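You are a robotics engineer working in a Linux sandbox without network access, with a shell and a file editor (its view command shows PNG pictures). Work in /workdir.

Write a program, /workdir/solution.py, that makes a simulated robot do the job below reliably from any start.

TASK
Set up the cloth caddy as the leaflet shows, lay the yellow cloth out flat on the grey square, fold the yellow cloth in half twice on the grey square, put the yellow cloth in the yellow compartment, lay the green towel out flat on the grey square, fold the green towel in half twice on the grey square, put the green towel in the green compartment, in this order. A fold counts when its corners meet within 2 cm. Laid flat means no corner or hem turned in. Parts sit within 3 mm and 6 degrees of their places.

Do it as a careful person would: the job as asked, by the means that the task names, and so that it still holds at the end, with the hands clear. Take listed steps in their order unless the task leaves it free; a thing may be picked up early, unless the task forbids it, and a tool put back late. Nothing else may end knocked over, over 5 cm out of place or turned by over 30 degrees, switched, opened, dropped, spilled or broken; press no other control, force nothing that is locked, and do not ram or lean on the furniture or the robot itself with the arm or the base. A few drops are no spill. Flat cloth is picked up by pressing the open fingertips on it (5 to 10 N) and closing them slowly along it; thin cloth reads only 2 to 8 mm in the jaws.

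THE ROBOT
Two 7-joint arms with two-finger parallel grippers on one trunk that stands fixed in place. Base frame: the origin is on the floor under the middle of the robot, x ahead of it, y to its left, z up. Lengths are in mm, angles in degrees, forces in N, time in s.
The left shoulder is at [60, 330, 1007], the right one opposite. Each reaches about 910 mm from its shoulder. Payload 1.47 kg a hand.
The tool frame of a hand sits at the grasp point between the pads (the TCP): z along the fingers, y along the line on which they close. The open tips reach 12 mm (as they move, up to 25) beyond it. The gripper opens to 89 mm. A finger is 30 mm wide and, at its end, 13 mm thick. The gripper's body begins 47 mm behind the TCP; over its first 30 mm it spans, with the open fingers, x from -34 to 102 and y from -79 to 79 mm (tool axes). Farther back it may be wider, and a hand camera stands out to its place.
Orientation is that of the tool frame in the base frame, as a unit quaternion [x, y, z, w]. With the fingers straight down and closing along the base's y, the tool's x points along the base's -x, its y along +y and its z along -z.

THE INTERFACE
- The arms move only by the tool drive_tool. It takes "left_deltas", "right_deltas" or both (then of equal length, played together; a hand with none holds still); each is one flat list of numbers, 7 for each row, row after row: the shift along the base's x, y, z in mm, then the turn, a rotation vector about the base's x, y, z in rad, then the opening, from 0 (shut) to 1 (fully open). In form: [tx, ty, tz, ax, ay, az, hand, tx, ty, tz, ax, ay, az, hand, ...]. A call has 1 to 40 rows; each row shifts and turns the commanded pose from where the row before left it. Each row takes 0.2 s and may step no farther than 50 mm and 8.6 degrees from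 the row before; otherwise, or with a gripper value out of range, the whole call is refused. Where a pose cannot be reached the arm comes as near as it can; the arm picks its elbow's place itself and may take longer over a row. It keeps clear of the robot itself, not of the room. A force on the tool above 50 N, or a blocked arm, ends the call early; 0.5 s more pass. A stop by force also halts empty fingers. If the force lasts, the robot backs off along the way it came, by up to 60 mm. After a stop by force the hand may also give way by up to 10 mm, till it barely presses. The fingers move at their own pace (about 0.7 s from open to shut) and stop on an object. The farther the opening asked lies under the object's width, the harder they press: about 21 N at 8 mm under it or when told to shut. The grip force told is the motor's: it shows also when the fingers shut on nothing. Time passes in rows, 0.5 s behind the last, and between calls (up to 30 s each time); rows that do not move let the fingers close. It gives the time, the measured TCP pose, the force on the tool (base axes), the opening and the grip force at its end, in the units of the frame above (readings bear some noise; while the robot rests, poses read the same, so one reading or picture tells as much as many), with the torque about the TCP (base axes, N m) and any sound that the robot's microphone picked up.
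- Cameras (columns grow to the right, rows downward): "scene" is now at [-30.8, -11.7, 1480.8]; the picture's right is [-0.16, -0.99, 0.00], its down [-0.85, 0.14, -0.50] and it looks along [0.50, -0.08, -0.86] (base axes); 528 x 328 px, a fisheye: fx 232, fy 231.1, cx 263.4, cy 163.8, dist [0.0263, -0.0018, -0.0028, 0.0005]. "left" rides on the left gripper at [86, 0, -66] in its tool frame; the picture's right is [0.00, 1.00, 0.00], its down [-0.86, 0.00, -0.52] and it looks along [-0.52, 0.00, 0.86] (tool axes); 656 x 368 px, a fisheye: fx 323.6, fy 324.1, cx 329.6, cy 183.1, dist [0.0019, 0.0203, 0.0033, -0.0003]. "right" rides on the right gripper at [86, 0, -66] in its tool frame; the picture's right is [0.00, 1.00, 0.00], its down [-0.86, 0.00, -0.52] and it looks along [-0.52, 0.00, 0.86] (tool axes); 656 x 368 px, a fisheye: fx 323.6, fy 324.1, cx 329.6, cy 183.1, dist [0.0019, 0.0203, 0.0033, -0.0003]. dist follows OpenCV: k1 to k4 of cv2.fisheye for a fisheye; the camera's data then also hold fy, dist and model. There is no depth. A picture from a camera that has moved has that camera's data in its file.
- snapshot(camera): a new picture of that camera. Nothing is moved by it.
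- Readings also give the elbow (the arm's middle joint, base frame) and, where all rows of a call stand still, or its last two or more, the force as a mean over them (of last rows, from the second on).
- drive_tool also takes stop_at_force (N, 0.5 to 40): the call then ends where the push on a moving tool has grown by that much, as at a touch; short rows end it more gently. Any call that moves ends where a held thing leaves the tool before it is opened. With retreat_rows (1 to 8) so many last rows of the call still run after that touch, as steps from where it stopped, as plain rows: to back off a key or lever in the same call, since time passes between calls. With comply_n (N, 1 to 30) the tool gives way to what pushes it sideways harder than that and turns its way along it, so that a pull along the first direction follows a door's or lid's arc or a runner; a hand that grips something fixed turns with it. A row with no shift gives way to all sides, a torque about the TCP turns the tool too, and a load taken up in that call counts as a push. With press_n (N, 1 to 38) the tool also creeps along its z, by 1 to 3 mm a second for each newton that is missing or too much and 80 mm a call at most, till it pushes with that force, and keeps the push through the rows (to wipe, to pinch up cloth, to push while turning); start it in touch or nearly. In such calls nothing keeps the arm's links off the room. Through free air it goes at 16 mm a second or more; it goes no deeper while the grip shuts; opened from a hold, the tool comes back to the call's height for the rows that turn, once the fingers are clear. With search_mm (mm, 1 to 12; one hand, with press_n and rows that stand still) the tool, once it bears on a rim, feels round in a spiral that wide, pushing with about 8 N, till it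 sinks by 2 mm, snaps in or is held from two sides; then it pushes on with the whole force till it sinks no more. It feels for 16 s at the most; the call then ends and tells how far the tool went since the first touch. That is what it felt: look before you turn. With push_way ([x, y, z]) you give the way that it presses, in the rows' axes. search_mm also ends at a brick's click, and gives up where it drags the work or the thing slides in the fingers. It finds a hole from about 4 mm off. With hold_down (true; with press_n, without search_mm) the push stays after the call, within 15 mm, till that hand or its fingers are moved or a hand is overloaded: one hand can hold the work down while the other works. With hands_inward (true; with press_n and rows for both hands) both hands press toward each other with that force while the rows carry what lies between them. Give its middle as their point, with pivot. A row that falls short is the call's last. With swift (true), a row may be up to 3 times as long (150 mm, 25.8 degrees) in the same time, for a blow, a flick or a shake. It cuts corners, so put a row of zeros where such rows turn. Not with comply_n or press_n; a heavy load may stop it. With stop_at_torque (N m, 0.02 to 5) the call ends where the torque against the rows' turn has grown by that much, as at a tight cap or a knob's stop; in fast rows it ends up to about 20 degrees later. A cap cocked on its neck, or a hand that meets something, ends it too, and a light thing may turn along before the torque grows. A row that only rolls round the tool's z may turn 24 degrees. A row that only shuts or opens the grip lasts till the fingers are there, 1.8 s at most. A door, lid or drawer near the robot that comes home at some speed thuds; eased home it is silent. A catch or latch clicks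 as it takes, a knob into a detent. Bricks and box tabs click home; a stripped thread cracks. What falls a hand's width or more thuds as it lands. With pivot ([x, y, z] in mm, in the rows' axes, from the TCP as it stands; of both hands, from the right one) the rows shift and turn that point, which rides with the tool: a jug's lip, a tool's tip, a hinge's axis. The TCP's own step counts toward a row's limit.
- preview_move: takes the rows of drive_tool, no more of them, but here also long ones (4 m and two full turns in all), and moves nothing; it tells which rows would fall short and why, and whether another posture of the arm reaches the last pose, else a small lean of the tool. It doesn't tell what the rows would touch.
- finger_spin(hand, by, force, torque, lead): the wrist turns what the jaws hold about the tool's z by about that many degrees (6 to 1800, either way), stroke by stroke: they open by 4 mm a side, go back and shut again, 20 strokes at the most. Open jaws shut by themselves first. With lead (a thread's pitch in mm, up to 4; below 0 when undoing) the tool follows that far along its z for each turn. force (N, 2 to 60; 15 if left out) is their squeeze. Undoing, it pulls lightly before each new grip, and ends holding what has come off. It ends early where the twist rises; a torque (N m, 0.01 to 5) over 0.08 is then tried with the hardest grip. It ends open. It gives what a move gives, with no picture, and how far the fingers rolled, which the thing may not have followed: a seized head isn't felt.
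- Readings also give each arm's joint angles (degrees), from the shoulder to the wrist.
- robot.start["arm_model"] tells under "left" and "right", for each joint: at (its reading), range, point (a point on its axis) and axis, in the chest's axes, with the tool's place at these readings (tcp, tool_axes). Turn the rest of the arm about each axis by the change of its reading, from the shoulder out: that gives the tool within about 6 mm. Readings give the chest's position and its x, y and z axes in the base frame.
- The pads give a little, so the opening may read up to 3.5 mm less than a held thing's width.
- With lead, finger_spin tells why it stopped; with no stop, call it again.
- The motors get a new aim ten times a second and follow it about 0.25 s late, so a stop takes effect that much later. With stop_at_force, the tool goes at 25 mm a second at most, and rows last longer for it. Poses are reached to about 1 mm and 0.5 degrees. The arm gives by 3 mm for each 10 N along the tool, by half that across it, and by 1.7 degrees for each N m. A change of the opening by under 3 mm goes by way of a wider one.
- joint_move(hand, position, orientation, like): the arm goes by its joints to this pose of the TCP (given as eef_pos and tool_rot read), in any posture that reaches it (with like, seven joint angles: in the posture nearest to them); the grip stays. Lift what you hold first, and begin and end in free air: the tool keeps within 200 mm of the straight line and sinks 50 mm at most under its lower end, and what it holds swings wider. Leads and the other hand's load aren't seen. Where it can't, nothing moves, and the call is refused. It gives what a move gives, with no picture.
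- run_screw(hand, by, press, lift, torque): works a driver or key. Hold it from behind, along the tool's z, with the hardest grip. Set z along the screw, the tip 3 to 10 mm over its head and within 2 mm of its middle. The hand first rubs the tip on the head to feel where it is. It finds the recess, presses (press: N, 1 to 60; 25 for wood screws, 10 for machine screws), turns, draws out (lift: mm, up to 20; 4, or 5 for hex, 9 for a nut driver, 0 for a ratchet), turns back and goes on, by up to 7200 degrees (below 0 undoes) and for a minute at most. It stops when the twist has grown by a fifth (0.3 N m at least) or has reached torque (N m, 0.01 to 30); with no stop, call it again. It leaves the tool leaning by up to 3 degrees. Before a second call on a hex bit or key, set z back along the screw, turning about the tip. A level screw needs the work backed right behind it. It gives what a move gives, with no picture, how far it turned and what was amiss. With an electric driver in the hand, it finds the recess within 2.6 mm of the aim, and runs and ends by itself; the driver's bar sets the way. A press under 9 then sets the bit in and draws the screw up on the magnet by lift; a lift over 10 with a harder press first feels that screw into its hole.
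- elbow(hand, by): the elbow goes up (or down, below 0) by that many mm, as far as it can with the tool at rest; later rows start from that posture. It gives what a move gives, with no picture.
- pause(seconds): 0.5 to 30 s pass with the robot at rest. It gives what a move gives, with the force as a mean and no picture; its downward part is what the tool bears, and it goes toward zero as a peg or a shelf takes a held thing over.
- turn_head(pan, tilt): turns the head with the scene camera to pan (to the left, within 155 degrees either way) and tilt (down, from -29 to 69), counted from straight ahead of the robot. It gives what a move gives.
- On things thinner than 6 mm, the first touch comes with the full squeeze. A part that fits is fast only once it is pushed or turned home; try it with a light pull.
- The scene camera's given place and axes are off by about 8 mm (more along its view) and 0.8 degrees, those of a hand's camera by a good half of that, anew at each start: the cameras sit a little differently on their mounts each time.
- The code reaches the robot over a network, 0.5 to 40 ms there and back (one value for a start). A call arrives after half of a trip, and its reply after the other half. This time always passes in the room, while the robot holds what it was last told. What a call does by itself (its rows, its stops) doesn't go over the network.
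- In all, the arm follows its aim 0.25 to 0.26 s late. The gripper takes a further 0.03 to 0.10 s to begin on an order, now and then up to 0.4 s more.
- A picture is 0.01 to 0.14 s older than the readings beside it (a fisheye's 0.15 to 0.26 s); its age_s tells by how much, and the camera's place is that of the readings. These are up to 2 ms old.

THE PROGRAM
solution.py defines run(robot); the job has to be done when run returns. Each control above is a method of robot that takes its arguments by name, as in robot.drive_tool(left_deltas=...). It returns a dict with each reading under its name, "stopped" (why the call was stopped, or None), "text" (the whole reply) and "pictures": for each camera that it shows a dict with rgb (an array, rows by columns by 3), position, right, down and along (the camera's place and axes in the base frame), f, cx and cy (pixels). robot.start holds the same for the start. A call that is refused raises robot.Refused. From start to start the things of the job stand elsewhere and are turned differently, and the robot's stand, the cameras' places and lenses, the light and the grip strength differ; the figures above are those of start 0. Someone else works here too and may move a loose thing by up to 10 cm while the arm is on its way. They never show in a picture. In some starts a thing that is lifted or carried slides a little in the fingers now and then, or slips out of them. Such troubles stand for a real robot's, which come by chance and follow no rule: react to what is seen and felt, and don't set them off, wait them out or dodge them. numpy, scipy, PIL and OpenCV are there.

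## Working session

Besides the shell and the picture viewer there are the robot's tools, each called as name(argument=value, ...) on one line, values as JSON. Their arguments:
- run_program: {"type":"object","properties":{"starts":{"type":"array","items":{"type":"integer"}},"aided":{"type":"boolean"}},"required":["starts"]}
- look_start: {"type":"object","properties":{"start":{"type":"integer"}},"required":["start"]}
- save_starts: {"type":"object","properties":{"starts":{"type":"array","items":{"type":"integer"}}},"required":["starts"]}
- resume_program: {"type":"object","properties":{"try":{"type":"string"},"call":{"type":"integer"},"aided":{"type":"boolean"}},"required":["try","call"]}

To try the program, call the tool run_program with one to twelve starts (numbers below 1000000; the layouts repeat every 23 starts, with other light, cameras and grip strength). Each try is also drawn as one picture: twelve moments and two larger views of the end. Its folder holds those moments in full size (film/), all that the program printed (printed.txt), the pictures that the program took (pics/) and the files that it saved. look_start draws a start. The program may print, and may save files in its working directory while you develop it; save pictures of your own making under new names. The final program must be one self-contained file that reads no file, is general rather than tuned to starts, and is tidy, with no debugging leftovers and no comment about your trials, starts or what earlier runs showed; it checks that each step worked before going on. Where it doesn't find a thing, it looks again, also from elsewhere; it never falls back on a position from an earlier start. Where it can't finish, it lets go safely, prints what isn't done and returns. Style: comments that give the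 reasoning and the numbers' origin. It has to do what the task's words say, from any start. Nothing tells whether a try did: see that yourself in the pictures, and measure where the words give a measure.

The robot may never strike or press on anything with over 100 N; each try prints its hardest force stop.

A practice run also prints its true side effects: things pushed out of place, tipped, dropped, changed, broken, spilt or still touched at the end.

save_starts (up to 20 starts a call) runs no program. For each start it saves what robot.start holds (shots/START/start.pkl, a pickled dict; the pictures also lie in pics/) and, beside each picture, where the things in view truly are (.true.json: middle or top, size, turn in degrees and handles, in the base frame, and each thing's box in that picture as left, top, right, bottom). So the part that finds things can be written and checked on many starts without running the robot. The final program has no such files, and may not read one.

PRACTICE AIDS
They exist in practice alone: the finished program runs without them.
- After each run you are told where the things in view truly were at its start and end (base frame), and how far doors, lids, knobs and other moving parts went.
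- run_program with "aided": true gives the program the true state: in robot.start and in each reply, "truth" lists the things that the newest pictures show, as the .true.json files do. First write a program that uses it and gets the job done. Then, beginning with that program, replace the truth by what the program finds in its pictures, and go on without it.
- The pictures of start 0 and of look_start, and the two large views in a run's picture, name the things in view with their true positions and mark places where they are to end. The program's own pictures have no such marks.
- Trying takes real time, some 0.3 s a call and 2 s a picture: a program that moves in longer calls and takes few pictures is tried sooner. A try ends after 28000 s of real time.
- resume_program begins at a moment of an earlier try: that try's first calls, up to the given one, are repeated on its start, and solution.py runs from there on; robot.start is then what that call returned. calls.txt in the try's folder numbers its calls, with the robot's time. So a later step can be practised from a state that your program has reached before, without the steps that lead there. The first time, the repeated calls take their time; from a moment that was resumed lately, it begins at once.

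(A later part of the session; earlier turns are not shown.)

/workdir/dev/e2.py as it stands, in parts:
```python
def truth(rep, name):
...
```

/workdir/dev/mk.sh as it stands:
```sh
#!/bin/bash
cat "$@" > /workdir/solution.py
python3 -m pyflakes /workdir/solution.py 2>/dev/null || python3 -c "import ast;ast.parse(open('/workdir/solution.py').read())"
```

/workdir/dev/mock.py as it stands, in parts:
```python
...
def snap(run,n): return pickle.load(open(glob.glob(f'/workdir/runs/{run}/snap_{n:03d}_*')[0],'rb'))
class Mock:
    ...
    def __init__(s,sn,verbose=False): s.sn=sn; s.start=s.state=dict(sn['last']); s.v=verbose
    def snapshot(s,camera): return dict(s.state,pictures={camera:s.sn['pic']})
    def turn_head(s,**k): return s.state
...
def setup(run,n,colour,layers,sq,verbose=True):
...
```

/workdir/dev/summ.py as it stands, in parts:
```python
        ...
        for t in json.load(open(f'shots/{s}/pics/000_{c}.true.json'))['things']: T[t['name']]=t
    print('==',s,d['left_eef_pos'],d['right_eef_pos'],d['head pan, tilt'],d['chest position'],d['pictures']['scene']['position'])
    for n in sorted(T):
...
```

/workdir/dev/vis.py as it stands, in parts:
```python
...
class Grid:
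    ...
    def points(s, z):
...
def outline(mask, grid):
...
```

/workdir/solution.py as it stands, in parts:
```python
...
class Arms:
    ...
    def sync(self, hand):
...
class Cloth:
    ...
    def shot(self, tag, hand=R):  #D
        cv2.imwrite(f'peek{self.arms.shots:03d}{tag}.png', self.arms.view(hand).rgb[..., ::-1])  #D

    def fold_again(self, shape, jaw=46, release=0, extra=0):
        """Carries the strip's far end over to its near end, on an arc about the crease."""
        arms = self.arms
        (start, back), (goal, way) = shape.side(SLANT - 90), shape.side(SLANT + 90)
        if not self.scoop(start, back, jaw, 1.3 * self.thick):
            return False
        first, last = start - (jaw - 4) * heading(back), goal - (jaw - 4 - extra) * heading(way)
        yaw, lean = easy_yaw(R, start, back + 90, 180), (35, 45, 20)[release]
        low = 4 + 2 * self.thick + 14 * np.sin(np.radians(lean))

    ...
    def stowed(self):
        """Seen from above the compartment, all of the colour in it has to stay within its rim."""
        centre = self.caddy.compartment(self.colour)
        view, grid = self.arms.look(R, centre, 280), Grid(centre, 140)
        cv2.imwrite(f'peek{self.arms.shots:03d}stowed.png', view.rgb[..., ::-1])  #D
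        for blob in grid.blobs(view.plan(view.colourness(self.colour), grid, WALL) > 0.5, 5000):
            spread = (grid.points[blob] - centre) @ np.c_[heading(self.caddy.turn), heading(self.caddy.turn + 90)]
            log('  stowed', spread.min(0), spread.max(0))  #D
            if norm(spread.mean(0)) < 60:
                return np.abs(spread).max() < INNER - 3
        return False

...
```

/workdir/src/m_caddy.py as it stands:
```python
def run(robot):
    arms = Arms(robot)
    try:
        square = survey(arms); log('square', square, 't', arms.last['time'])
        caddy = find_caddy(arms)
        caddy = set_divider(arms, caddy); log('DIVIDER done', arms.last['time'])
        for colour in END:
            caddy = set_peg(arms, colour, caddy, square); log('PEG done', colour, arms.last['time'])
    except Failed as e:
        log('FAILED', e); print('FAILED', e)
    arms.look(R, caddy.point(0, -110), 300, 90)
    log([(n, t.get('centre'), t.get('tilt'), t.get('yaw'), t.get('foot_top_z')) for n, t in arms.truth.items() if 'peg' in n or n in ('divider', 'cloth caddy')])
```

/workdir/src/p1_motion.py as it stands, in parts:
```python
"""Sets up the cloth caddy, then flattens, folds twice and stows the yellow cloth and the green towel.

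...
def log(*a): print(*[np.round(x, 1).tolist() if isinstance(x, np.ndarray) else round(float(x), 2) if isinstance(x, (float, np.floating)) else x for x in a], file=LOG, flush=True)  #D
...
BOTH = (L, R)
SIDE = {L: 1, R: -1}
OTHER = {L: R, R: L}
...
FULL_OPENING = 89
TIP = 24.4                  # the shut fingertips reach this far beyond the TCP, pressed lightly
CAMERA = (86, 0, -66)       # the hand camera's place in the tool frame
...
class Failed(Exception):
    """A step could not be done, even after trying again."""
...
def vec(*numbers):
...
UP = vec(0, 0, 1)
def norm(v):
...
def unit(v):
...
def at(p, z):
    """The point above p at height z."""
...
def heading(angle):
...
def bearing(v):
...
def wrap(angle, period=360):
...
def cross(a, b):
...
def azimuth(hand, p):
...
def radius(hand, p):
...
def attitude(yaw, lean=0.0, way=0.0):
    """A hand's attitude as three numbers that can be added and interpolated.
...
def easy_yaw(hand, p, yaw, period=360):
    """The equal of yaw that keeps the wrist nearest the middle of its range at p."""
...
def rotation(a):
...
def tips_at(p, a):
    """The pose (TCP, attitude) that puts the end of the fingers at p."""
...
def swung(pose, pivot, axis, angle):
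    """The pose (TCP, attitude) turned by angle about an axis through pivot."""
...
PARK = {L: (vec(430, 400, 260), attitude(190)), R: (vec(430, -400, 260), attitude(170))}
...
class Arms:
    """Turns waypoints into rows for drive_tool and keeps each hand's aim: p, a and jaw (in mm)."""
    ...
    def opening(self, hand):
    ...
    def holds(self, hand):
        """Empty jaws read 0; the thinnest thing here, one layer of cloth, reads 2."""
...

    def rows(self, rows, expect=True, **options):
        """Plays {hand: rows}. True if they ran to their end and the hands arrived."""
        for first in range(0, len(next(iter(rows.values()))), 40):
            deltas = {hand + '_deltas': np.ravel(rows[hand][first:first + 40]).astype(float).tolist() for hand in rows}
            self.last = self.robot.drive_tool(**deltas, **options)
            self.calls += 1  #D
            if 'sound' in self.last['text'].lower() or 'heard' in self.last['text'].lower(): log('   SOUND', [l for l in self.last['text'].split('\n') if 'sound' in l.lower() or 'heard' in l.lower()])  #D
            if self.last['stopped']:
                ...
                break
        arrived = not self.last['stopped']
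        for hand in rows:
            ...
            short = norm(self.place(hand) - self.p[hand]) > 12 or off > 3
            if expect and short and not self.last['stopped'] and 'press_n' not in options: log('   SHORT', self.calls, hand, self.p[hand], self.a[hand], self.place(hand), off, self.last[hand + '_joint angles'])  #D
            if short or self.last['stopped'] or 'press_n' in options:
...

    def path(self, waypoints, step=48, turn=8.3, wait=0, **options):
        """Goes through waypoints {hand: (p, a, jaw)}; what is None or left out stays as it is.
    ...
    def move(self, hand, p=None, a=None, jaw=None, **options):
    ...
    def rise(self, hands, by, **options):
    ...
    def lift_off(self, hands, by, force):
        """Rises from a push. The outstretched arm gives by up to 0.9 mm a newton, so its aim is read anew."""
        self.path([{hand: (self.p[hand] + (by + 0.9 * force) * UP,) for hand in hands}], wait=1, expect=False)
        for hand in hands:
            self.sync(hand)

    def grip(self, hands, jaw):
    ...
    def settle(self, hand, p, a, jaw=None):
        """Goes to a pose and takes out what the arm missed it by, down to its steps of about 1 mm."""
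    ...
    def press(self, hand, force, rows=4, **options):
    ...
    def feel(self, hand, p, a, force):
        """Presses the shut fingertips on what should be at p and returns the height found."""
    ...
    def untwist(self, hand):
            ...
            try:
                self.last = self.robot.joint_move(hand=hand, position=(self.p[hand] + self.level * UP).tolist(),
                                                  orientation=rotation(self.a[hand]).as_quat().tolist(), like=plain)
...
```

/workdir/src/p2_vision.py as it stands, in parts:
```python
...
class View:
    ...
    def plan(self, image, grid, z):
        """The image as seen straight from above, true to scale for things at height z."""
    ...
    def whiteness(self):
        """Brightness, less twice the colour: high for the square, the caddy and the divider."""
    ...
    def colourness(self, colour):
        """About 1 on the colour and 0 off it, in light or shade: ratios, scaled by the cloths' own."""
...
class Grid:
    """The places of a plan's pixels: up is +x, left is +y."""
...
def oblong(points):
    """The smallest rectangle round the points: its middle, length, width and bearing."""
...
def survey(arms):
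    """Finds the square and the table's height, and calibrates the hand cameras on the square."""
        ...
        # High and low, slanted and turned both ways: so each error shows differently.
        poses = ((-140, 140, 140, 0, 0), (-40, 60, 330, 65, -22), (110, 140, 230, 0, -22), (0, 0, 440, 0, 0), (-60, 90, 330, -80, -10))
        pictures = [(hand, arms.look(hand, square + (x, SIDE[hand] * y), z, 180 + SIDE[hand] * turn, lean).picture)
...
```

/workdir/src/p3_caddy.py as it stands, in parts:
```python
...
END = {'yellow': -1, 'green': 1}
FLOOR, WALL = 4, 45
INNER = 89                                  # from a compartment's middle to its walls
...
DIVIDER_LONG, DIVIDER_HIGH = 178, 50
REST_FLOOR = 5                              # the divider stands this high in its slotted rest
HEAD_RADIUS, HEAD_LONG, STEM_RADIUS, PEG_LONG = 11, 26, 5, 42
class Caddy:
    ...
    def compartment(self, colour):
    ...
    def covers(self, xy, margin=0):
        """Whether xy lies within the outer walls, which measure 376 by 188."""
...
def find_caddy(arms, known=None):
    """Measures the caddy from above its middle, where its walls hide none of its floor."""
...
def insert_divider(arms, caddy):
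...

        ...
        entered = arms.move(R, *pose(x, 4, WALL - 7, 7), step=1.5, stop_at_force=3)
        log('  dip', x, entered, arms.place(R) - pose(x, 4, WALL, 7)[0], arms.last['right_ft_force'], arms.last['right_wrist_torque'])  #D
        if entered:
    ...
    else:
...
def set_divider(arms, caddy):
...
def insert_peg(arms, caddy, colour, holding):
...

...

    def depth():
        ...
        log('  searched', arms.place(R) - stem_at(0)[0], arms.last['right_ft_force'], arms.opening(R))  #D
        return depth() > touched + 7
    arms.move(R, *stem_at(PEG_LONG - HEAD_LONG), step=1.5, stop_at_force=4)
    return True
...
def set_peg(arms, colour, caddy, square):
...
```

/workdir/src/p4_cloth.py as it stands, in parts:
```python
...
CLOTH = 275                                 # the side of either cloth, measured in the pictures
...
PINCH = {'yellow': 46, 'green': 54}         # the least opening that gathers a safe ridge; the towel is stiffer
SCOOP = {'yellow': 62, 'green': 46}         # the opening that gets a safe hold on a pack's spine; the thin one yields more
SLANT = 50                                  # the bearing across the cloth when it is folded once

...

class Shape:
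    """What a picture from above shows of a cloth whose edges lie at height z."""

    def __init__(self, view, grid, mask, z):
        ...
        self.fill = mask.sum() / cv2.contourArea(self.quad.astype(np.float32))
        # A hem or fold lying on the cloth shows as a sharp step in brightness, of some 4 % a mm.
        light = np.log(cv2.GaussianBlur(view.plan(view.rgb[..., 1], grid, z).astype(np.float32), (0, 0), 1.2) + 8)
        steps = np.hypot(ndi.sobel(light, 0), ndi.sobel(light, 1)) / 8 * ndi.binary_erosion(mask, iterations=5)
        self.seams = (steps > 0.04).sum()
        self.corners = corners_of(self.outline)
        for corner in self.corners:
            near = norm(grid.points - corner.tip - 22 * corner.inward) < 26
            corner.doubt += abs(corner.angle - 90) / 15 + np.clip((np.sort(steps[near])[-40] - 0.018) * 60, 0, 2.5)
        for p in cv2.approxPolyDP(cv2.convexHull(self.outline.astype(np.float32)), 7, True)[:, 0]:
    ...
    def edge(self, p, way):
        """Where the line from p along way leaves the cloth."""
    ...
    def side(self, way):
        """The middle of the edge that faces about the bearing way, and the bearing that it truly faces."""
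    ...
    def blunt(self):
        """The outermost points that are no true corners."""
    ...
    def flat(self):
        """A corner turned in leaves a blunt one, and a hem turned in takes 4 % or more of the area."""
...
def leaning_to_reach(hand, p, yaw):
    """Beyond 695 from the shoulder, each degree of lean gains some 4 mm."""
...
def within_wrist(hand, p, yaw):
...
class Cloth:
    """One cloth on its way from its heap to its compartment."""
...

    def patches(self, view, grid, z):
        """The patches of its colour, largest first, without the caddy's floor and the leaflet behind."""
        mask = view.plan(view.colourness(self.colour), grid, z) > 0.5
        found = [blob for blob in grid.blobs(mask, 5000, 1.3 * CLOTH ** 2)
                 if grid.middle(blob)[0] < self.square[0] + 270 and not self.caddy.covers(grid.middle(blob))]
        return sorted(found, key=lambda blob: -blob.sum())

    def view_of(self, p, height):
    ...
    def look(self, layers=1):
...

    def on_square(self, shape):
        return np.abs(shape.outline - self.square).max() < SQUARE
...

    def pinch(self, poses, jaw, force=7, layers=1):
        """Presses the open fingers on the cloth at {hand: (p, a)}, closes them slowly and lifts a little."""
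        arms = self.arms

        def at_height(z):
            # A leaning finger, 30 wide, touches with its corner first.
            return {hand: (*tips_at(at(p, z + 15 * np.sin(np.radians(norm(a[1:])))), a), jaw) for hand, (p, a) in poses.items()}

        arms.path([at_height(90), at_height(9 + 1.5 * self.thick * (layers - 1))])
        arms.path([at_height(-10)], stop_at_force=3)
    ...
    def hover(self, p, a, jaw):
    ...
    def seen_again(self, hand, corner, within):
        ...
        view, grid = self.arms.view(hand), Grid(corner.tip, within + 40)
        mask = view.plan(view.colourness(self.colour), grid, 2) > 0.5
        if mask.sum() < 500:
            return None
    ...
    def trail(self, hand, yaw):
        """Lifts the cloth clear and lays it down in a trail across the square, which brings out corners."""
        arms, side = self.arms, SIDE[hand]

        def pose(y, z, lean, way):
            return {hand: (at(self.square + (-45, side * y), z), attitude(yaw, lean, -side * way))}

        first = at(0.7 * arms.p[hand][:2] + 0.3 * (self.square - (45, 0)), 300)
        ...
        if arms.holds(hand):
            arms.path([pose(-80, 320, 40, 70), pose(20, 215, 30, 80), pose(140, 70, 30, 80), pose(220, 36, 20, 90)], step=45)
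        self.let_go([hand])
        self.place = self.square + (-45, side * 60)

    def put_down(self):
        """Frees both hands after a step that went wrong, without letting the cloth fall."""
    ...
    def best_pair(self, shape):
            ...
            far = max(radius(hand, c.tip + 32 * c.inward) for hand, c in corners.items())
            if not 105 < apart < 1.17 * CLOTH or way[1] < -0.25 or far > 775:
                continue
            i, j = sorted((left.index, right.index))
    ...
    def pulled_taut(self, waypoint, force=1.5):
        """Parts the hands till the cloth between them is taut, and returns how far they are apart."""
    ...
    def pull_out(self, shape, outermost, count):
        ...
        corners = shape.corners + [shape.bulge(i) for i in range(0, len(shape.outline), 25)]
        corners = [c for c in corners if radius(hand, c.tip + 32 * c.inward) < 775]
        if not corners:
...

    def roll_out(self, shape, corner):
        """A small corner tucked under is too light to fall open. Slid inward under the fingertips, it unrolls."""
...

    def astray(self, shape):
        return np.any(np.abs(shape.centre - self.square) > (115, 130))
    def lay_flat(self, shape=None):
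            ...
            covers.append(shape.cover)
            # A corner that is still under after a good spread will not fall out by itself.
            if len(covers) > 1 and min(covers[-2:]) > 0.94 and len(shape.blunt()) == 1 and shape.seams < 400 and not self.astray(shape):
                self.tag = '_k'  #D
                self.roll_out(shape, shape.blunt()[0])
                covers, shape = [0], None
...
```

```bash
cd /workdir/src; cp p4_cloth.py ../dev/p4_v27.py; cp p5_fold.py ../dev/p5_v27.py; python3 - <<'E'
import re
def sub(f,a,b,n=1):
    s=open(f).read(); assert s.count(a)>=1,(f,a); open(f,'w').write(s.replace(a,b) if n==0 else s.replace(a,b,n))
# motion
sub('p1_motion.py',"def rows(self, rows, expect=True, **options):","def rows(self, rows, **options):")
sub('p1_motion.py',"if expect and short and not","if not getattr(self, 'quiet', 0) and short and not")
sub('p1_motion.py',"""        self.path([{hand: (self.p[hand] + (by + 0.9 * force) * UP,) for hand in hands}], wait=1, expect=False)
""","""        self.quiet = 1  #D
        self.rise(hands, by + 0.9 * force, wait=1)
        self.quiet = 0  #D
""")
sub('p2_vision.py',"(-140, 140, 140, 0, 0)","(-140, 115, 140, 0, 0)")
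# cloth
sub('p4_cloth.py',"""SCOOP = {'yellow': 62, 'green': 46}         # the opening that gets a safe hold on a pack's spine; the thin one yields more
""","""PRESSED = {'yellow': 1.1, 'green': 3.3}     # one layer's height under a fingertip
SCOOP = 46                                  # a narrower scoop misses the lower layer, a wider one doubles the towel over
""")
sub('p4_cloth.py',"""        self.seams = (steps > 0.04).sum()
""","""        self.seams = (steps > 0.04).sum()
        # A folded cloth may show its top layer's hem, but at the corners only within the 2 cm allowed.
        at_corner = norm(grid.points[:, :, None] - self.quad).min(-1) < 45
        self.inner_seams = ((steps > 0.04) & (ndi.distance_transform_edt(mask) > np.where(at_corner, 21, 32))).sum()
""")
sub('p4_cloth.py',"""        mask = view.plan(view.colourness(self.colour), grid, z) > 0.5
        found = [blob for blob in grid.blobs(mask, 5000, 1.3 * CLOTH ** 2)
                 if grid.middle(blob)[0] < self.square[0] + 270 and not self.caddy.covers(grid.middle(blob))]
        return sorted(found, key=lambda blob: -blob.sum())
""","""        found = grid.blobs(self.shown(view, grid, z), 3000, 1.3 * CLOTH ** 2)
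        return sorted((blob for blob in found if grid.middle(blob)[0] < self.square[0] + 270), key=lambda blob: -blob.sum())
""")
sub('p4_cloth.py',"""    def patches(self, view, grid, z):
        \"\"\"The patches of its colour, largest first, without the caddy's floor and the leaflet behind.\"\"\"
""","""    def shown(self, view, grid, z):
        \"\"\"Where its colour shows, leaving out the caddy, whose floor has the same.\"\"\"
        return (view.plan(view.colourness(self.colour), grid, z) > 0.5) & ~self.caddy.covers(grid.points, 5)

    def patches(self, view, grid, z):
        \"\"\"The patches of its colour, largest first, without the leaflet that stands behind the square.\"\"\"
""")
sub('p4_cloth.py',"""    def on_square(self, shape):""","""    def unmoved(self, shape):
        \"\"\"Whether the right hand, now close above the cloth, still sees it within 8 of its outline.\"\"\"
        view, grid = self.arms.view(R), Grid(self.arms.p[R], 130, 2)
        pixels = ((grid.centre - shape.outline) / grid.mm + grid.half)[:, ::-1].astype(np.int32)
        expected = cv2.fillPoly(np.zeros(grid.points.shape[:2], np.uint8), [pixels], 1)
        white = view.plan(view.whiteness(), grid, 0)
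        bare = white > 0.5 * np.percentile(white, 98)
        wrong = (self.shown(view, grid, self.thick) & ~ndi.binary_dilation(expected, iterations=4)
                 | bare & ndi.binary_erosion(expected, iterations=4))
        log('  unmoved', wrong.sum())  #D
        return wrong.sum() * grid.mm ** 2 < 300

    def within_reach(self, hand, corner):
        \"\"\"A finger beside the pinch takes 40 of room; leaning, the hand gets 775 from its shoulder.\"\"\"
        p = corner.tip + 32 * corner.inward
        return radius(hand, p) < 775 and not self.caddy.covers(p, 42)

    def on_square(self, shape):""")
sub('p4_cloth.py',"def pinch(self, poses, jaw, force=7, layers=1):","def pinch(self, poses, jaw, heap=9, force=7):")
sub('p4_cloth.py',"at_height(9 + 1.5 * self.thick * (layers - 1))","at_height(heap)")
sub('p4_cloth.py',"""        mask = view.plan(view.colourness(self.colour), grid, 2) > 0.5
        if mask.sum() < 500:""","""        mask = self.shown(view, grid, 2)
        if mask.sum() < 500:""")
sub('p4_cloth.py',"""        arms, side = self.arms, SIDE[hand]

        def pose(y, z, lean, way):
            return {hand: (at(self.square + (-45, side * y), z), attitude(yaw, lean, -side * way))}
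""","""        arms = self.arms

        def pose(y, z, lean, way):
            # The trail runs away from the caddy; the fingers lean away from their shoulder, for reach.
            return {hand: (at(self.square + (-45, y), z), attitude(yaw, lean, -SIDE[hand] * way))}
""")
sub('p4_cloth.py',"pose(220, 36, 20, 90)","pose(220, 36, 25, 90)")
sub('p4_cloth.py',"self.square + (-45, side * 60)","self.square + (-45, 60)")
sub('p4_cloth.py',"""            if not 105 < apart < 1.17 * CLOTH or way[1] < -0.25 or far > 775:
""","""            if not (105 < apart < 1.17 * CLOTH and way[1] > -0.25 and self.within_reach(L, left) and self.within_reach(R, right)):
""")
sub('p4_cloth.py',"corners = [c for c in corners if radius(hand, c.tip + 32 * c.inward) < 775]","corners = [c for c in corners if self.within_reach(hand, c)]")
s=open('p4_cloth.py').read()
i=s.index("    def roll_out("); j=s.index("    def astray(")
s=s[:i]+'''    def iron(self, shape, corner):
        """A corner that was pinched double keeps its crease and stands up. It is swept outward and pressed flat."""
        arms, out = self.arms, unit(corner - shape.centre)
        tip = shape.edge(oblong(shape.outline)[0], out)
        hand = min(BOTH, key=lambda hand: radius(hand, tip))
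        a = leaning_to_reach(hand, tip, easy_yaw(hand, tip, bearing(out), 90))

        def closeup(tag):  #D
            way = bearing(out); b = attitude(within_wrist(hand, tip, easy_yaw(hand, tip, way + 90, 180)))  #D
            arms.path([{OTHER[hand]: PARK[OTHER[hand]], hand: (*tips_at(at(tip, 90), b), FULL_OPENING)}, {hand: tips_at(at(tip, 16), b)}], wait=3)  #D
            cv2.imwrite(f'peek{arms.shots:03d}{tag}.png', arms.view(hand).rgb[..., ::-1]); arms.rise([hand], 100)  #D
        closeup('knot')  #D
        arms.path([{hand: self.hover(tip, a, 0), OTHER[hand]: PARK[OTHER[hand]]}])
        # The fingertips pass 3 above the cloth, so that they meet nothing but the flap.
        height = arms.feel(hand, at(tip - 28 * out, 3), a, 3) + 3
        arms.settle(hand, *tips_at(at(tip - 28 * out, height), a))
        arms.move(hand, *tips_at(at(tip + 2 * out, height), a), step=4)
        arms.press(hand, 20, 15)
        arms.lift_off([hand], 100, 20)
        closeup('unknot')  #D

'''+s[j:]
s=s.replace("self.roll_out(shape, shape.blunt()[0])","self.iron(shape, shape.blunt()[0])").replace("# A corner that is still under after a good spread will not fall out by itself.","# A corner that is still turned in after a good spread will not fall open by itself.")
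open('p4_cloth.py','w').write(s)
E
cat > p5_fold.py <<'E'

    # -- folding

    def neat(self, shape, layers):
        """Whether it is folded to so many layers with its corners together, and lies as it was laid.

        Corners that are 20 apart either show as a seam or make the outline 10 too large, as one
        half grows by what the other loses.
        """
        _, length, width, turn = oblong(shape.outline)
        excess = vec(length - CLOTH * 2 / layers, width - CLOTH / 2) - 2 * self.thick
        log('  neat', layers, excess, shape.cover * CLOTH ** 2 / (length * width), shape.inner_seams)  #D
        return (np.all((excess > -16) & (excess < 10)) and shape.cover * CLOTH ** 2 > 0.9 * length * width
                and shape.inner_seams < 30 and abs(wrap(turn - SLANT - 90, 360 / layers)) < 25)

    def fold_once(self, shape):
        """Both hands lift the cloth by the ends of the crease and lay it down as it hangs, hem on hem.

        It is laid at a slant, so that the right hand reaches both ends of the strip.
        """
        arms, quad, half = self.arms, shape.quad, CLOTH / 2
        along = unit(quad[0] + quad[3] - quad[1] - quad[2])
        places = {hand: shape.edge(quad.mean(0), SIDE[hand] * along) - 18 * SIDE[hand] * along for hand in BOTH}
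        a = attitude(bearing(along))
        arms.path([{hand: self.hover(places[hand], a, self.jaw) for hand in BOTH}], wait=1)
        if not (self.unmoved(shape) and self.pinch({hand: (places[hand], a) for hand in BOTH}, self.jaw)):
            return False

        def both(middle, z, width, turn=0, lean=0):
            return {hand: (at(middle + SIDE[hand] * heading(90 + turn) * width / 2, z), attitude(90 + turn, lean, turn))
                    for hand in BOTH}

        middle, width = (places[L] + places[R]) / 2, norm(places[L] - places[R])
        if not arms.path([both(middle, half + 48, width - 3)], step=30):
            return False
        width = self.pulled_taut(both(middle, half + 48, width + 20)) - 4
        # A little nearer than the square's middle, for reach, and to the left, to keep the hand off the caddy.
        self.place = self.square + (-17, 14)

        def before_end(by, z):
            return both(self.place + (by + 12 - CLOTH / 4) * heading(SLANT), z, width, SLANT, 35)

        if not (arms.path([before_end(half + 72, half + 42)], step=35, wait=3) and arms.holds(L) and arms.holds(R)):
            return False
        log('  hang', arms.opening(L), arms.opening(R))  #D
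        # Swiftly, so that both hems trail and land together, and neither turns under.
        swing = ((half + 52, half + 22), (half - 15, half - 28), (70, 65), (35, 45), (12, 39), (0, 38))
        if not arms.path([before_end(*point) for point in swing], step=140, turn=20, swift=True, wait=1):
            return False
        # Drawn back half open, the upper fingers stroke the gathered ridge down flat.
        arms.grip(BOTH, 27)
        return arms.path([before_end(-38, 42), before_end(-52, 110)], step=20)

    def scoop(self, shape, edge, way, layers, jaw=SCOOP):
        """The right hand takes all layers by the edge that faces the bearing way.

        The inner finger holds them down while the outer one, on the table, pushes the edge up against it.
        """
        arms, inward, step = self.arms, at(-heading(way), 0), layers * PRESSED[self.colour]
        yaw, hinge = easy_yaw(R, edge, way + 90, 180), np.cross(inward, UP)

        def pose(width, up):
            # Tilted by the step so that both fingers bear; their middles are 13 farther apart than their pads.
            inner = at(edge, step + up) + (jaw - 4) * inward
            level = tips_at(inner - width / 2 * inward, attitude(yaw))
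            return {R: (*swung(level, inner, hinge, np.degrees(step / (max(width, 26) + 13))), width)}

        def sunk():
            return arms.p[R][2] - pose(jaw, 0)[R][0][2]

        arms.path([{**pose(jaw, 80), L: PARK[L]}], wait=1)
        if not self.unmoved(shape):
            return False
        arms.path([pose(jaw, step + 12)])
        arms.path([pose(jaw, -12)], stop_at_force=3)
        for _ in range(4):
            # The torque tells how the push is shared: -1 if all is on the outer finger, +1 on the inner one.
            arms.press(R, 9, 3)
            force = np.array(arms.last['right_ft_force'])
            torque = 1000 * np.array(arms.last['right_wrist_torque']) + np.cross(TIP * UP, force)
            share = torque @ hinge / max(force[2], 3) / (jaw / 2 + 6)
            log('   bears', step, 'off', share)  #D
            if abs(share) < 0.5:
                break
            lower = sunk()
            step += 1.3 * np.clip(share, -1, 1)
            arms.path([pose(jaw, lower + 1)], press_n=9, push_way=[0, 0, -1])
        closing = [pose(width, sunk()) for width in np.linspace(jaw, 4 * self.thick, 7)[1:]]
        arms.path(closing + [{R: (None, None, 0)}], wait=1, press_n=9, push_way=[0, 0, -1])
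        o = arms.opening(R); self.shot('scoop')  #D
        arms.lift_off([R], 6, 9)
        log('  scoop', jaw, 'open', o, arms.opening(R))  #D
        # With only the top layer in them, the jaws read no more than 1.7 of its thickness.
        return arms.opening(R) > 1.8 * self.thick

    def shot(self, tag, hand=R):  #D
        cv2.imwrite(f'peek{self.arms.shots:03d}{tag}.png', self.arms.view(hand).rgb[..., ::-1])  #D

    def fold_again(self, shape):
        """Carries the strip's far end over to its near end, on an arc about the crease."""
        arms, lean = self.arms, 45
        (start, back), (goal, way) = shape.side(SLANT - 90), shape.side(SLANT + 90)
        if not self.scoop(shape, start, back, 2):
            return False
        # Aimed 4 beyond, since the outer layer loses a little on its way round the inner one.
        first = start - (SCOOP - 4) * heading(back)
        last = goal - (SCOOP - 4 - 4) * heading(way) + 2 * heading(SLANT)
        yaw, (cos, sin) = easy_yaw(R, start, back + 90, 180), heading(lean)
        low = 4 + 2 * self.thick + 14 * sin

        def pose(angle):
            part, up = (1 - heading(angle)[0]) / 2, 0.38 * norm(last - first) * heading(angle)[1]
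            a = attitude(yaw + part * wrap(way - back - 180), lean * min(1, angle / 135), way + 180)
            return {R: tips_at(at(first + part * (last - first), low + up), a)}

        self.place = goal - CLOTH / 4 * heading(way)
        if not (arms.path([pose(angle) for angle in range(15, 181, 15)], step=20, wait=2) and arms.holds(R)):
            return False
        log('  over', arms.opening(R)); self.shot('over')  #D
        # Only the upper finger opens, and strokes the end down flat as the hand draws back.
        out, p, held = at(heading(way), 0), arms.p[R], arms.opening(R)
        widths = np.linspace(held, 12 + 3.5 * self.thick + held / 3, 4)[1:]
        arms.path([{R: (p + (width - held) / 2 * (sin * UP - cos * out), None, width)} for width in widths], wait=3)
        self.shot('open')  #D
        p = arms.p[R]
        arms.path([{R: (p + 50 * out + 8 * UP,)}, {R: (p + 70 * out + 30 * UP,)}, {R: (p + 90 * out + 80 * UP, None, 70)}], step=12)
        return True

    # -- carrying the folded pack

    def take_pack(self, shape):
        """Lifts the pack by its first crease, till it hangs. Returns the length that hangs, or None.

        Hung this way round, the second crease keeps the layers from sliding on one another.
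        """
        arms, (edge, way) = self.arms, shape.side(SLANT - 180)
        jaw = SCOOP
        jaw = self.how  #D
        if not self.scoop(shape, edge, way, 4, jaw):
            return None
        length, a = CLOTH / 2 - 12 - jaw / 2, attitude(way + 270, 12, way + 180)
        peel = ((20, 55), (60, length + 30), (60, length + 80))
        lifted = arms.path([{R: tips_at(at(edge - (jaw - 4 + by) * heading(way), z), a)} for by, z in peel], step=20)
        return length if lifted and arms.holds(R) else None

    def draw_in(self, length):
        """Draws the hanging pack over the wall into its compartment: never pushed, it can't buckle."""
        arms, centre, way = self.arms, self.caddy.compartment(self.colour), self.caddy.turn + 90

        def pose(by, z):
            return {R: tips_at(at(centre + by * heading(way), z), attitude(way + 90, 12, way))}

        over = [pose(150, length + 25), pose(INNER - 0.35 * length, WALL + 0.6 * length)]
        down = [pose(INNER - 0.8 * length, WALL + 0.1 * length), pose(CLOTH / 4 - length, FLOOR + 3 * self.thick + 8)]
        if not (arms.path([pose(150, length + 80)], step=30, wait=2) and arms.holds(R)):
            return False
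        self.shot('hang'); self.shot('hangscene', 'scene')  #D
        if not (arms.path(over, step=20) and arms.path(down, step=5, stop_at_force=6)):
            return False
        log('  laid', arms.opening(R)); self.shot('laid')  #D
        # Squeezed layers swell to more than twice their reading, and must not stay wedged between the fingers.
        arms.path([{R: (None, None, width)} for width in (26, 38, 46)], wait=2)
        arms.rise([R], 90, step=15)
        return True

    def stowed(self):
        """Seen from above, all of the cloth has to be within the rim, with no fold across its middle."""
        centre = self.caddy.compartment(self.colour)
        view, grid = self.arms.look(R, centre, 280), Grid(centre, 140)
        cv2.imwrite(f'peek{self.arms.shots:03d}stowed.png', view.rgb[..., ::-1])  #D
        off = np.abs((grid.points - centre) @ np.c_[heading(self.caddy.turn), heading(self.caddy.turn + 90)]).max(-1)
        blobs = grid.blobs(view.plan(view.colourness(self.colour), grid, WALL) > 0.5, 5000)
        reach = max((off[blob].max() for blob in blobs if off[blob].min() < 20), default=np.inf)
        seams = (brightness_steps(view, grid, FLOOR + 3 * self.thick)[off < 32] > 0.04).sum()
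        log('  stowed', reach, seams)  #D
        return reach < INNER - 3 and seams < 30

    def stow(self, shape):
        self.caddy = find_caddy(self.arms, self.caddy)
        length = self.take_pack(shape)
        if length is None:
            return False
        if self.draw_in(length) and self.stowed():
            return True
        if self.arms.last['time'] > self.cap - 400: raise Failed('capped in stow')  #D
        self.fetch_back()
        return False

    def fetch_back(self):
        """Takes what did not land well out of the compartment again, and lays it on the square."""
        arms = self.arms
        arms.rise([R], 60)
        if not arms.holds(R):
            self.caddy = find_caddy(arms, self.caddy)
            p = self.caddy.compartment(self.colour)
            self.pinch({R: (p, attitude(180 + self.caddy.turn))}, self.jaw, WALL)
        if arms.holds(R):
            arms.move(R, at(arms.p[R], 330), attitude(180, 20, azimuth(R, arms.p[R])), step=25)
            self.trail(R, 180)

    def peek(self, shape, tag):  #D
        arms = self.arms; w = 285; a = attitude(w, 18, w); c = shape.outline[np.argmax(shape.outline @ heading(95))]  #D
        arms.path([{L: (at(c - 85 * heading(w), 180) - rotation(a).apply(CAMERA), a, FULL_OPENING), R: PARK[R]}, {L: (at(c - 85 * heading(w), 100) - rotation(a).apply(CAMERA), a)}], wait=3)  #D
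        self.shot(tag, L); arms.rise([L], 100)  #D

    # -- the whole way

    def put_away(self):
        """Each look decides the next step: on if the last one worked, again if it left the cloth as it was, else anew."""
        layers, shape = 1, None
        for _ in range(14):
            if layers == 1:
                shape = self.lay_flat(shape)
            worked = {1: self.fold_once, 2: self.fold_again, 4: self.stow}[layers](shape)
            log('STEP', self.colour, layers, worked, self.arms.last['time'])  #D
            if worked and layers == 4:
                return
            if worked:
                layers *= 2
            else:
                self.put_down()
            self.tag = {1: '', 2: 'fold1', 4: 'fold2'}[layers]  #D
            shape = self.look(layers)
            if layers == 4 and worked: self.peek(shape, 'corner')  #D
            # Once it has been folded twice on the square, the pack may be taken from anywhere.
            if layers > 1 and not (self.neat(shape, layers) and (self.on_square(shape) or layers == 4 and not worked)):
                layers = 1
        raise Failed(f'the {self.colour} cloth could not be folded and put away')


# ---------------------------------------------------------------- the job

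def let_go_safely(arms, square):
    """Lowers whatever a hand still holds onto the square, till it touches, and opens the hand."""
    for hand in BOTH:
        if square is not None and arms.holds(hand):
            p = square + (-60, 70 * SIDE[hand])
            arms.path([{OTHER[hand]: (None, None, FULL_OPENING)}, {OTHER[hand]: PARK[OTHER[hand]]}])
            arms.path([{hand: (at(arms.p[hand], max(arms.p[hand][2], 150)),)}, {hand: (at(p, 150),)}], step=25)
            arms.move(hand, at(p, 32), stop_at_force=3)
            arms.grip([hand], 60)
    arms.rise(BOTH, 80)


def run(robot):
    arms, square = Arms(robot), None
    to_do = ['the divider', 'the yellow peg', 'the green peg', 'the yellow cloth', 'the green towel']
    try:
        square = survey(arms)
        # The leaflet's order: the divider, then each peg into the socket at the compartment of its colour.
        caddy = set_divider(arms, find_caddy(arms))
        to_do.pop(0)
        log('DIVIDER done', arms.last['time'])  #D
        for colour in END:
            caddy = set_peg(arms, colour, caddy, square)
            to_do.pop(0)
            log('PEG done', colour, arms.last['time'])  #D
        for colour in END:
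            cloth = Cloth(arms, colour, square, caddy)
            cloth.cap = 950; k = int(robot.start['right_eef_pos'][0] * 7 + robot.start['pictures']['scene']['position'][0] * 10) % 3; cloth.how = {'yellow': (46, 54, 62), 'green': (46, 40, 52)}[colour][k]; log('VARIANT', cloth.how)  #D
            cloth.put_away()
            caddy = cloth.caddy
            to_do.pop(0)
    except (Failed, robot.Refused) as trouble:
        print(f'Stopped: {trouble}. Not done: {", ".join(to_do)}.')
        log('FAILED', trouble)  #D
        let_go_safely(arms, square)
    arms.path([{hand: (*PARK[hand], FULL_OPENING) for hand in BOTH}])
    log('END', arms.last['time']); arms.view('scene'); log([(n, t.get('centre'), t.get('tilt'), t.get('yaw')) for n, t in arms.truth.items() if 'peg' in n or n in ('divider', 'cloth caddy')])  #D
    if not to_do:
        print('The caddy is set up, and both cloths lie folded in their compartments.')
E
python3 - <<'E'
def sub(f,a,b):
    s=open(f).read(); assert s.count(a)==1,(f,a); open(f,'w').write(s.replace(a,b))
sub('p4_cloth.py',"""        # A hem or fold lying on the cloth shows as a sharp step in brightness, of some 4 % a mm.
        light = np.log(cv2.GaussianBlur(view.plan(view.rgb[..., 1], grid, z).astype(np.float32), (0, 0), 1.2) + 8)
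        steps = np.hypot(ndi.sobel(light, 0), ndi.sobel(light, 1)) / 8 * ndi.binary_erosion(mask, iterations=5)
""","""        steps = brightness_steps(view, grid, z) * ndi.binary_erosion(mask, iterations=5)
""")
sub('p4_cloth.py',"""class Shape:
""","""def brightness_steps(view, grid, z):
    \"\"\"By what part of itself the brightness changes in a mm.\"\"\"
    light = np.log(cv2.GaussianBlur(view.plan(view.rgb[..., 1], grid, z).astype(np.float32), (0, 0), 1.2) + 8)
    return np.hypot(ndi.sobel(light, 0), ndi.sobel(light, 1)) / 8


class Shape:
""")
s=open('p4_cloth.py').read().replace("steps > 0.04","steps > SEAM").replace("SLANT = 50 ","SEAM = 0.04                                 # a hem or fold on the cloth shows as a step in brightness of 4 % a mm\nSLANT = 50 "); open('p4_cloth.py','w').write(s)
sub('p5_fold.py',"[off < 32] > 0.04","[off < 32] > SEAM")
sub('p3_caddy.py',"""        return depth() > touched + 7
""","""        return depth() > touched + 7
""")
E
../dev/mk.sh p1_motion.py p2_vision.py p3_caddy.py p4_cloth.py p5_fold.py
cd /workdir; cat > /tmp/t.py <<'E'
import sys; sys.path.insert(0,'/workdir/dev')
from mock import *
import solution
c,sh=setup('027_start5',23,'yellow',1,(604.4,44.5)); c.unmoved=lambda s:True
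print(sh.flat(), c.fold_once(sh))
c,sh=setup('027_start5',24,'yellow',2,(604.4,44.5)); c.unmoved=lambda s:True; sh.outline+=(0,29)
print(c.neat(sh,2)); solution.Arms.opening=lambda s,h:7
print(c.fold_again(sh))
c,sh=setup('027_start5',30,'yellow',4,(604.4,44.5)); c.unmoved=lambda s:True; c.how=46; sh.outline+=(0,29)
print(c.neat(sh,4)); l=c.take_pack(sh); print(c.draw_in(l)); c.trail(R,180)
E
python3 /tmp/t.py
```

```text
left 13 [584. 166. 114.] tips [584. 166.  90.] [91. -0.  0.] 46 {} wrist 549
right 13 [587. -71. 114.] tips [587. -71.  90.] [91.  0.  0.] 46 {} wrist 587
left 3 [584. 166.  33.] tips [584. 166.   9.] [91. -0.  0.] 46 {} wrist 549
right 3 [587. -71.  33.] tips [587. -71.   9.] [91.  0.  0.] 46 {} wrist 587
left 1 [584. 166.  24.] tips [584. 166.  -0.] [91. -0.  0.] 46 {'stop_at_force': 3} wrist 549
right 1 [587. -71.  24.] tips [587. -71.  -0.] [91.  0.  0.] 46 {'stop_at_force': 3} wrist 587
left 8 [584. 166.  24.] tips [584. 166.  -0.] [91. -0.  0.] 0 {'press_n': 7, 'push_way': [0, 0, -1]} wrist 549
right 8 [587. -71.  24.] tips [587. -71.  -0.] [91.  0.  0.] 0 {'press_n': 7, 'push_way': [0, 0, -1]} wrist 587
left 2 [584. 166.  40.] tips [584. 166.  16.] [91. -0.  0.] 0 {} wrist 549
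right 2 [587. -71.  40.] tips [587. -71.  16.] [91.  0.  0.] 0 {} wrist 587
left 5 [586. 165. 185.] tips [586. 165. 161.] [90. -0.  0.] 0 {} wrist 551
right 5 [586. -69. 185.] tips [586. -69. 161.] [90.  0.  0.] 0 {} wrist 587
left 1 [586. 176. 186.] tips [586. 176. 161.] [90. -0.  0.] 0 {'stop_at_force': 1.5} wrist 548
right 1 [586. -81. 186.] tips [586. -81. 161.] [90.  0.  0.] 0 {'stop_at_force': 1.5} wrist 582
left 11 [589. 257. 180.] tips [598. 268. 160.] [140.  22.  27.] 0 {} wrist 467
right 11 [782.  94. 180.] tips [791. 105. 160.] [140.  22.  27.] 0 {} wrist 683
left 7 [454.  96.  38.] tips [463. 107.  18.] [140.  22.  27.] 0 {'swift': True} wrist 461
right 7 [648. -66.  38.] tips [657. -56.  18.] [140.  22.  27.] 0 {'swift': True} wrist 500
left 1 [454.  96.  38.] tips [463. 107.  18.] [140.  22.  27.] 27 {} wrist 461
right 1 [648. -66.  38.] tips [657. -56.  18.] [140.  22.  27.] 27 {} wrist 500
left 6 [421.  57. 110.] tips [430.  67.  90.] [140.  22.  27.] 27 {} wrist 474
right 6 [ 614. -106.  110.] tips [623. -95.  90.] [140.  22.  27.] 27 {} wrist 458
True True
True
left 12 [430. 400. 260.] tips [430. 400. 236.] [190.   0.   0.] 89 {} wrist 377
right 12 [683. -14. 106.] tips [683. -14.  81.] [231.  -2.   1.] 46 {} wrist 703
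right 2 [683. -14.  40.] tips [683. -14.  16.] [231.  -2.   1.] 46 {} wrist 703
right 1 [683. -14.  24.] tips [683. -14.  -0.] [231.  -2.   1.] 46 {'stop_at_force': 3} wrist 703
right 3 [683. -14.  24.] tips [683. -14.  -0.] [231.  -2.   1.] 46 {'press_n': 9, 'push_way': [0, 0, -1]} wrist 703
right 8 [669.  -3.  25.] tips [668.  -2.   0.] [231.  -2.   2.] 0 {'press_n': 9, 'push_way': [0, 0, -1]} wrist 698
right 2 [669.  -3.  39.] tips [668.  -2.  14.] [231.  -2.   2.] 0 {} wrist 698
right 25 [505. 138.  36.] tips [518. 127.  18.] [229.  34. -29.] 0 {} wrist 668
right 6 [509. 135.  41.] tips [522. 123.  24.] [229.  34. -29.] 22 {} wrist 667
right 13 [441. 193. 121.] tips [454. 182. 104.] [229.  34. -29.] 70 {} wrist 695
True
True
left 12 [430. 400. 260.] tips [430. 400. 236.] [190.  -0.  -0.] 89 {} wrist 377
right 12 [508.  63. 107.] tips [509.  64.  83.] [141.   3.   3.] 46 {} wrist 575
right 2 [508.  63.  43.] tips [509.  64.  19.] [141.   3.   3.] 46 {} wrist 575
right 1 [508.  63.  24.] tips [509.  64.  -0.] [141.   3.   3.] 46 {'stop_at_force': 3} wrist 575
right 3 [508.  63.  24.] tips [509.  64.  -0.] [141.   3.   3.] 46 {'press_n': 9, 'push_way': [0, 0, -1]} wrist 575
right 8 [519.  76.  25.] tips [521.  78.   1.] [141.   4.   5.] 0 {'press_n': 9, 'push_way': [0, 0, -1]} wrist 581
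right 2 [519.  76.  39.] tips [521.  78.  15.] [141.   4.   5.] 0 {} wrist 581
right 11 [558. 124. 206.] tips [562. 128. 182.] [141.   8.   9.] 0 {} wrist 615
right 10 [ 527. -106.  206.] tips [ 527. -101.  182.] [180.   0.  12.] 0 {} wrist 495
right 8 [ 527. -202.  130.] tips [ 527. -197.  106.] [180.   0.  12.] 0 {} wrist 472
right 25 [ 527. -289.   43.] tips [ 527. -284.   19.] [180.   0.  12.] 0 {'stop_at_force': 6} wrist 467
right 5 [ 527. -289.   43.] tips [ 527. -284.   19.] [180.   0.  12.] 46 {} wrist 467
right 6 [ 527. -289.  133.] tips [ 527. -284.  109.] [180.   0.  12.] 46 {} wrist 467
True
right 12 [559. -91. 385.] tips [565. -76. 366.] [180.  14.  38.] 46 {} wrist 440
right 1 [559. -91. 385.] tips [565. -76. 366.] [180.  14.  38.] 40 {} wrist 440
right 3 [559. -91. 495.] tips [565. -76. 476.] [180.  14.  38.] 40 {} wrist 440
```

```bash
cd /workdir; cat > /tmp/t.py <<'E'
import sys; sys.path.insert(0,'/workdir/dev')
from mock import *
import solution
solution.log=lambda *a: print(*a,end=' ')
for run,n,sq,col in (('027_start5',20,(604,44),'yellow'),('027_start6',30,(604,-105),'yellow'),('027_start7',27,(604,-55),'yellow'),('027_start2',25,(604,-55),'yellow'),('027_start11',27,(604,-105),'yellow')):
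    try:
        c,sh=setup(run,n,col,1,sq,False); sn=snap(run,n+2); c.arms.robot.sn=sn; c.arms.robot.state=c.arms.last=dict(sn['last']); c.arms.mount[R]=sn['mount']; c.arms.sync(R)
        for d in ((0,0),(14,0),(-28,0),(14,14),(0,-28)):
            sh.outline+=d; print(c.unmoved(sh),end=';')
        print()
    except Exception as e: print(e)
E
python3 /tmp/t.py
```

```text
  unmoved 384 False;  unmoved 710 False;  unmoved 204 False;  unmoved 414 False;  unmoved 619 False;
  unmoved 122 False;  unmoved 79 False;  unmoved 568 False;  unmoved 139 False;  unmoved 487 False;
  unmoved 151 False;  unmoved 630 False;  unmoved 119 False;  unmoved 58 True;  unmoved 471 False;
  unmoved 207 False;  unmoved 199 False;  unmoved 641 False;  unmoved 51 True;  unmoved 702 False;
  unmoved 3261 False;  unmoved 4167 False;  unmoved 2361 False;  unmoved 3723 False;  unmoved 3223 False;
```

```bash
cd /workdir; cat > /tmp/t.py <<'E'
import sys; sys.path.insert(0,'/workdir/dev')
from mock import *
import solution
solution.log=lambda *a: print(*a[1:],end=' ')
for run,n,sq,col in (('027_start5',20,(604,44),'yellow'),('027_start6',30,(604,-105),'yellow'),('027_start7',27,(604,-55),'yellow'),('027_start7',24,(604,-55),'yellow'),('027_start1',24,(604,-105),'yellow'),('027_start1',31,(604,-105),'yellow'),('027_start8',27,(604,-55),'yellow'),('027_start6',47,(604,-105),'green'),('027_start7',44,(604,-55),'green')):
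    try:
        solution.R='right'
        c,sh=setup(run,n,col,1,sq,False); sn=snap(run,n+1); c.arms.robot.sn=sn; c.arms.robot.state=c.arms.last=dict(sn['last']); c.arms.mount[L]=sn['mount']; c.arms.sync(L)
        solution.R='left'
        for d in ((0,0),(14,0),(-28,0),(14,14),(0,-28)):
            sh.outline+=d; print(c.unmoved(sh),end='; ')
        print()
    except Exception as e: print(e)
E
python3 /tmp/t.py
```

```text
0 True; 165 False; 117 False; 285 False; 102 False; 
0 True; 271 False; 178 False; 236 False; 129 False; 
0 True; 290 False; 101 False; 144 False; 135 False; 
0 True; 283 False; 172 False; 227 False; 138 False; 
0 True; 174 False; 136 False; 211 False; 191 False; 
0 True; 339 False; 67 True; 155 False; 113 False; 
0 True; 244 False; 131 False; 314 False; 160 False; 
12 True; 567 False; 137 False; 62 True; 123 False; 
11 True; 605 False; 95 False; 14 True; 106 False; 
```

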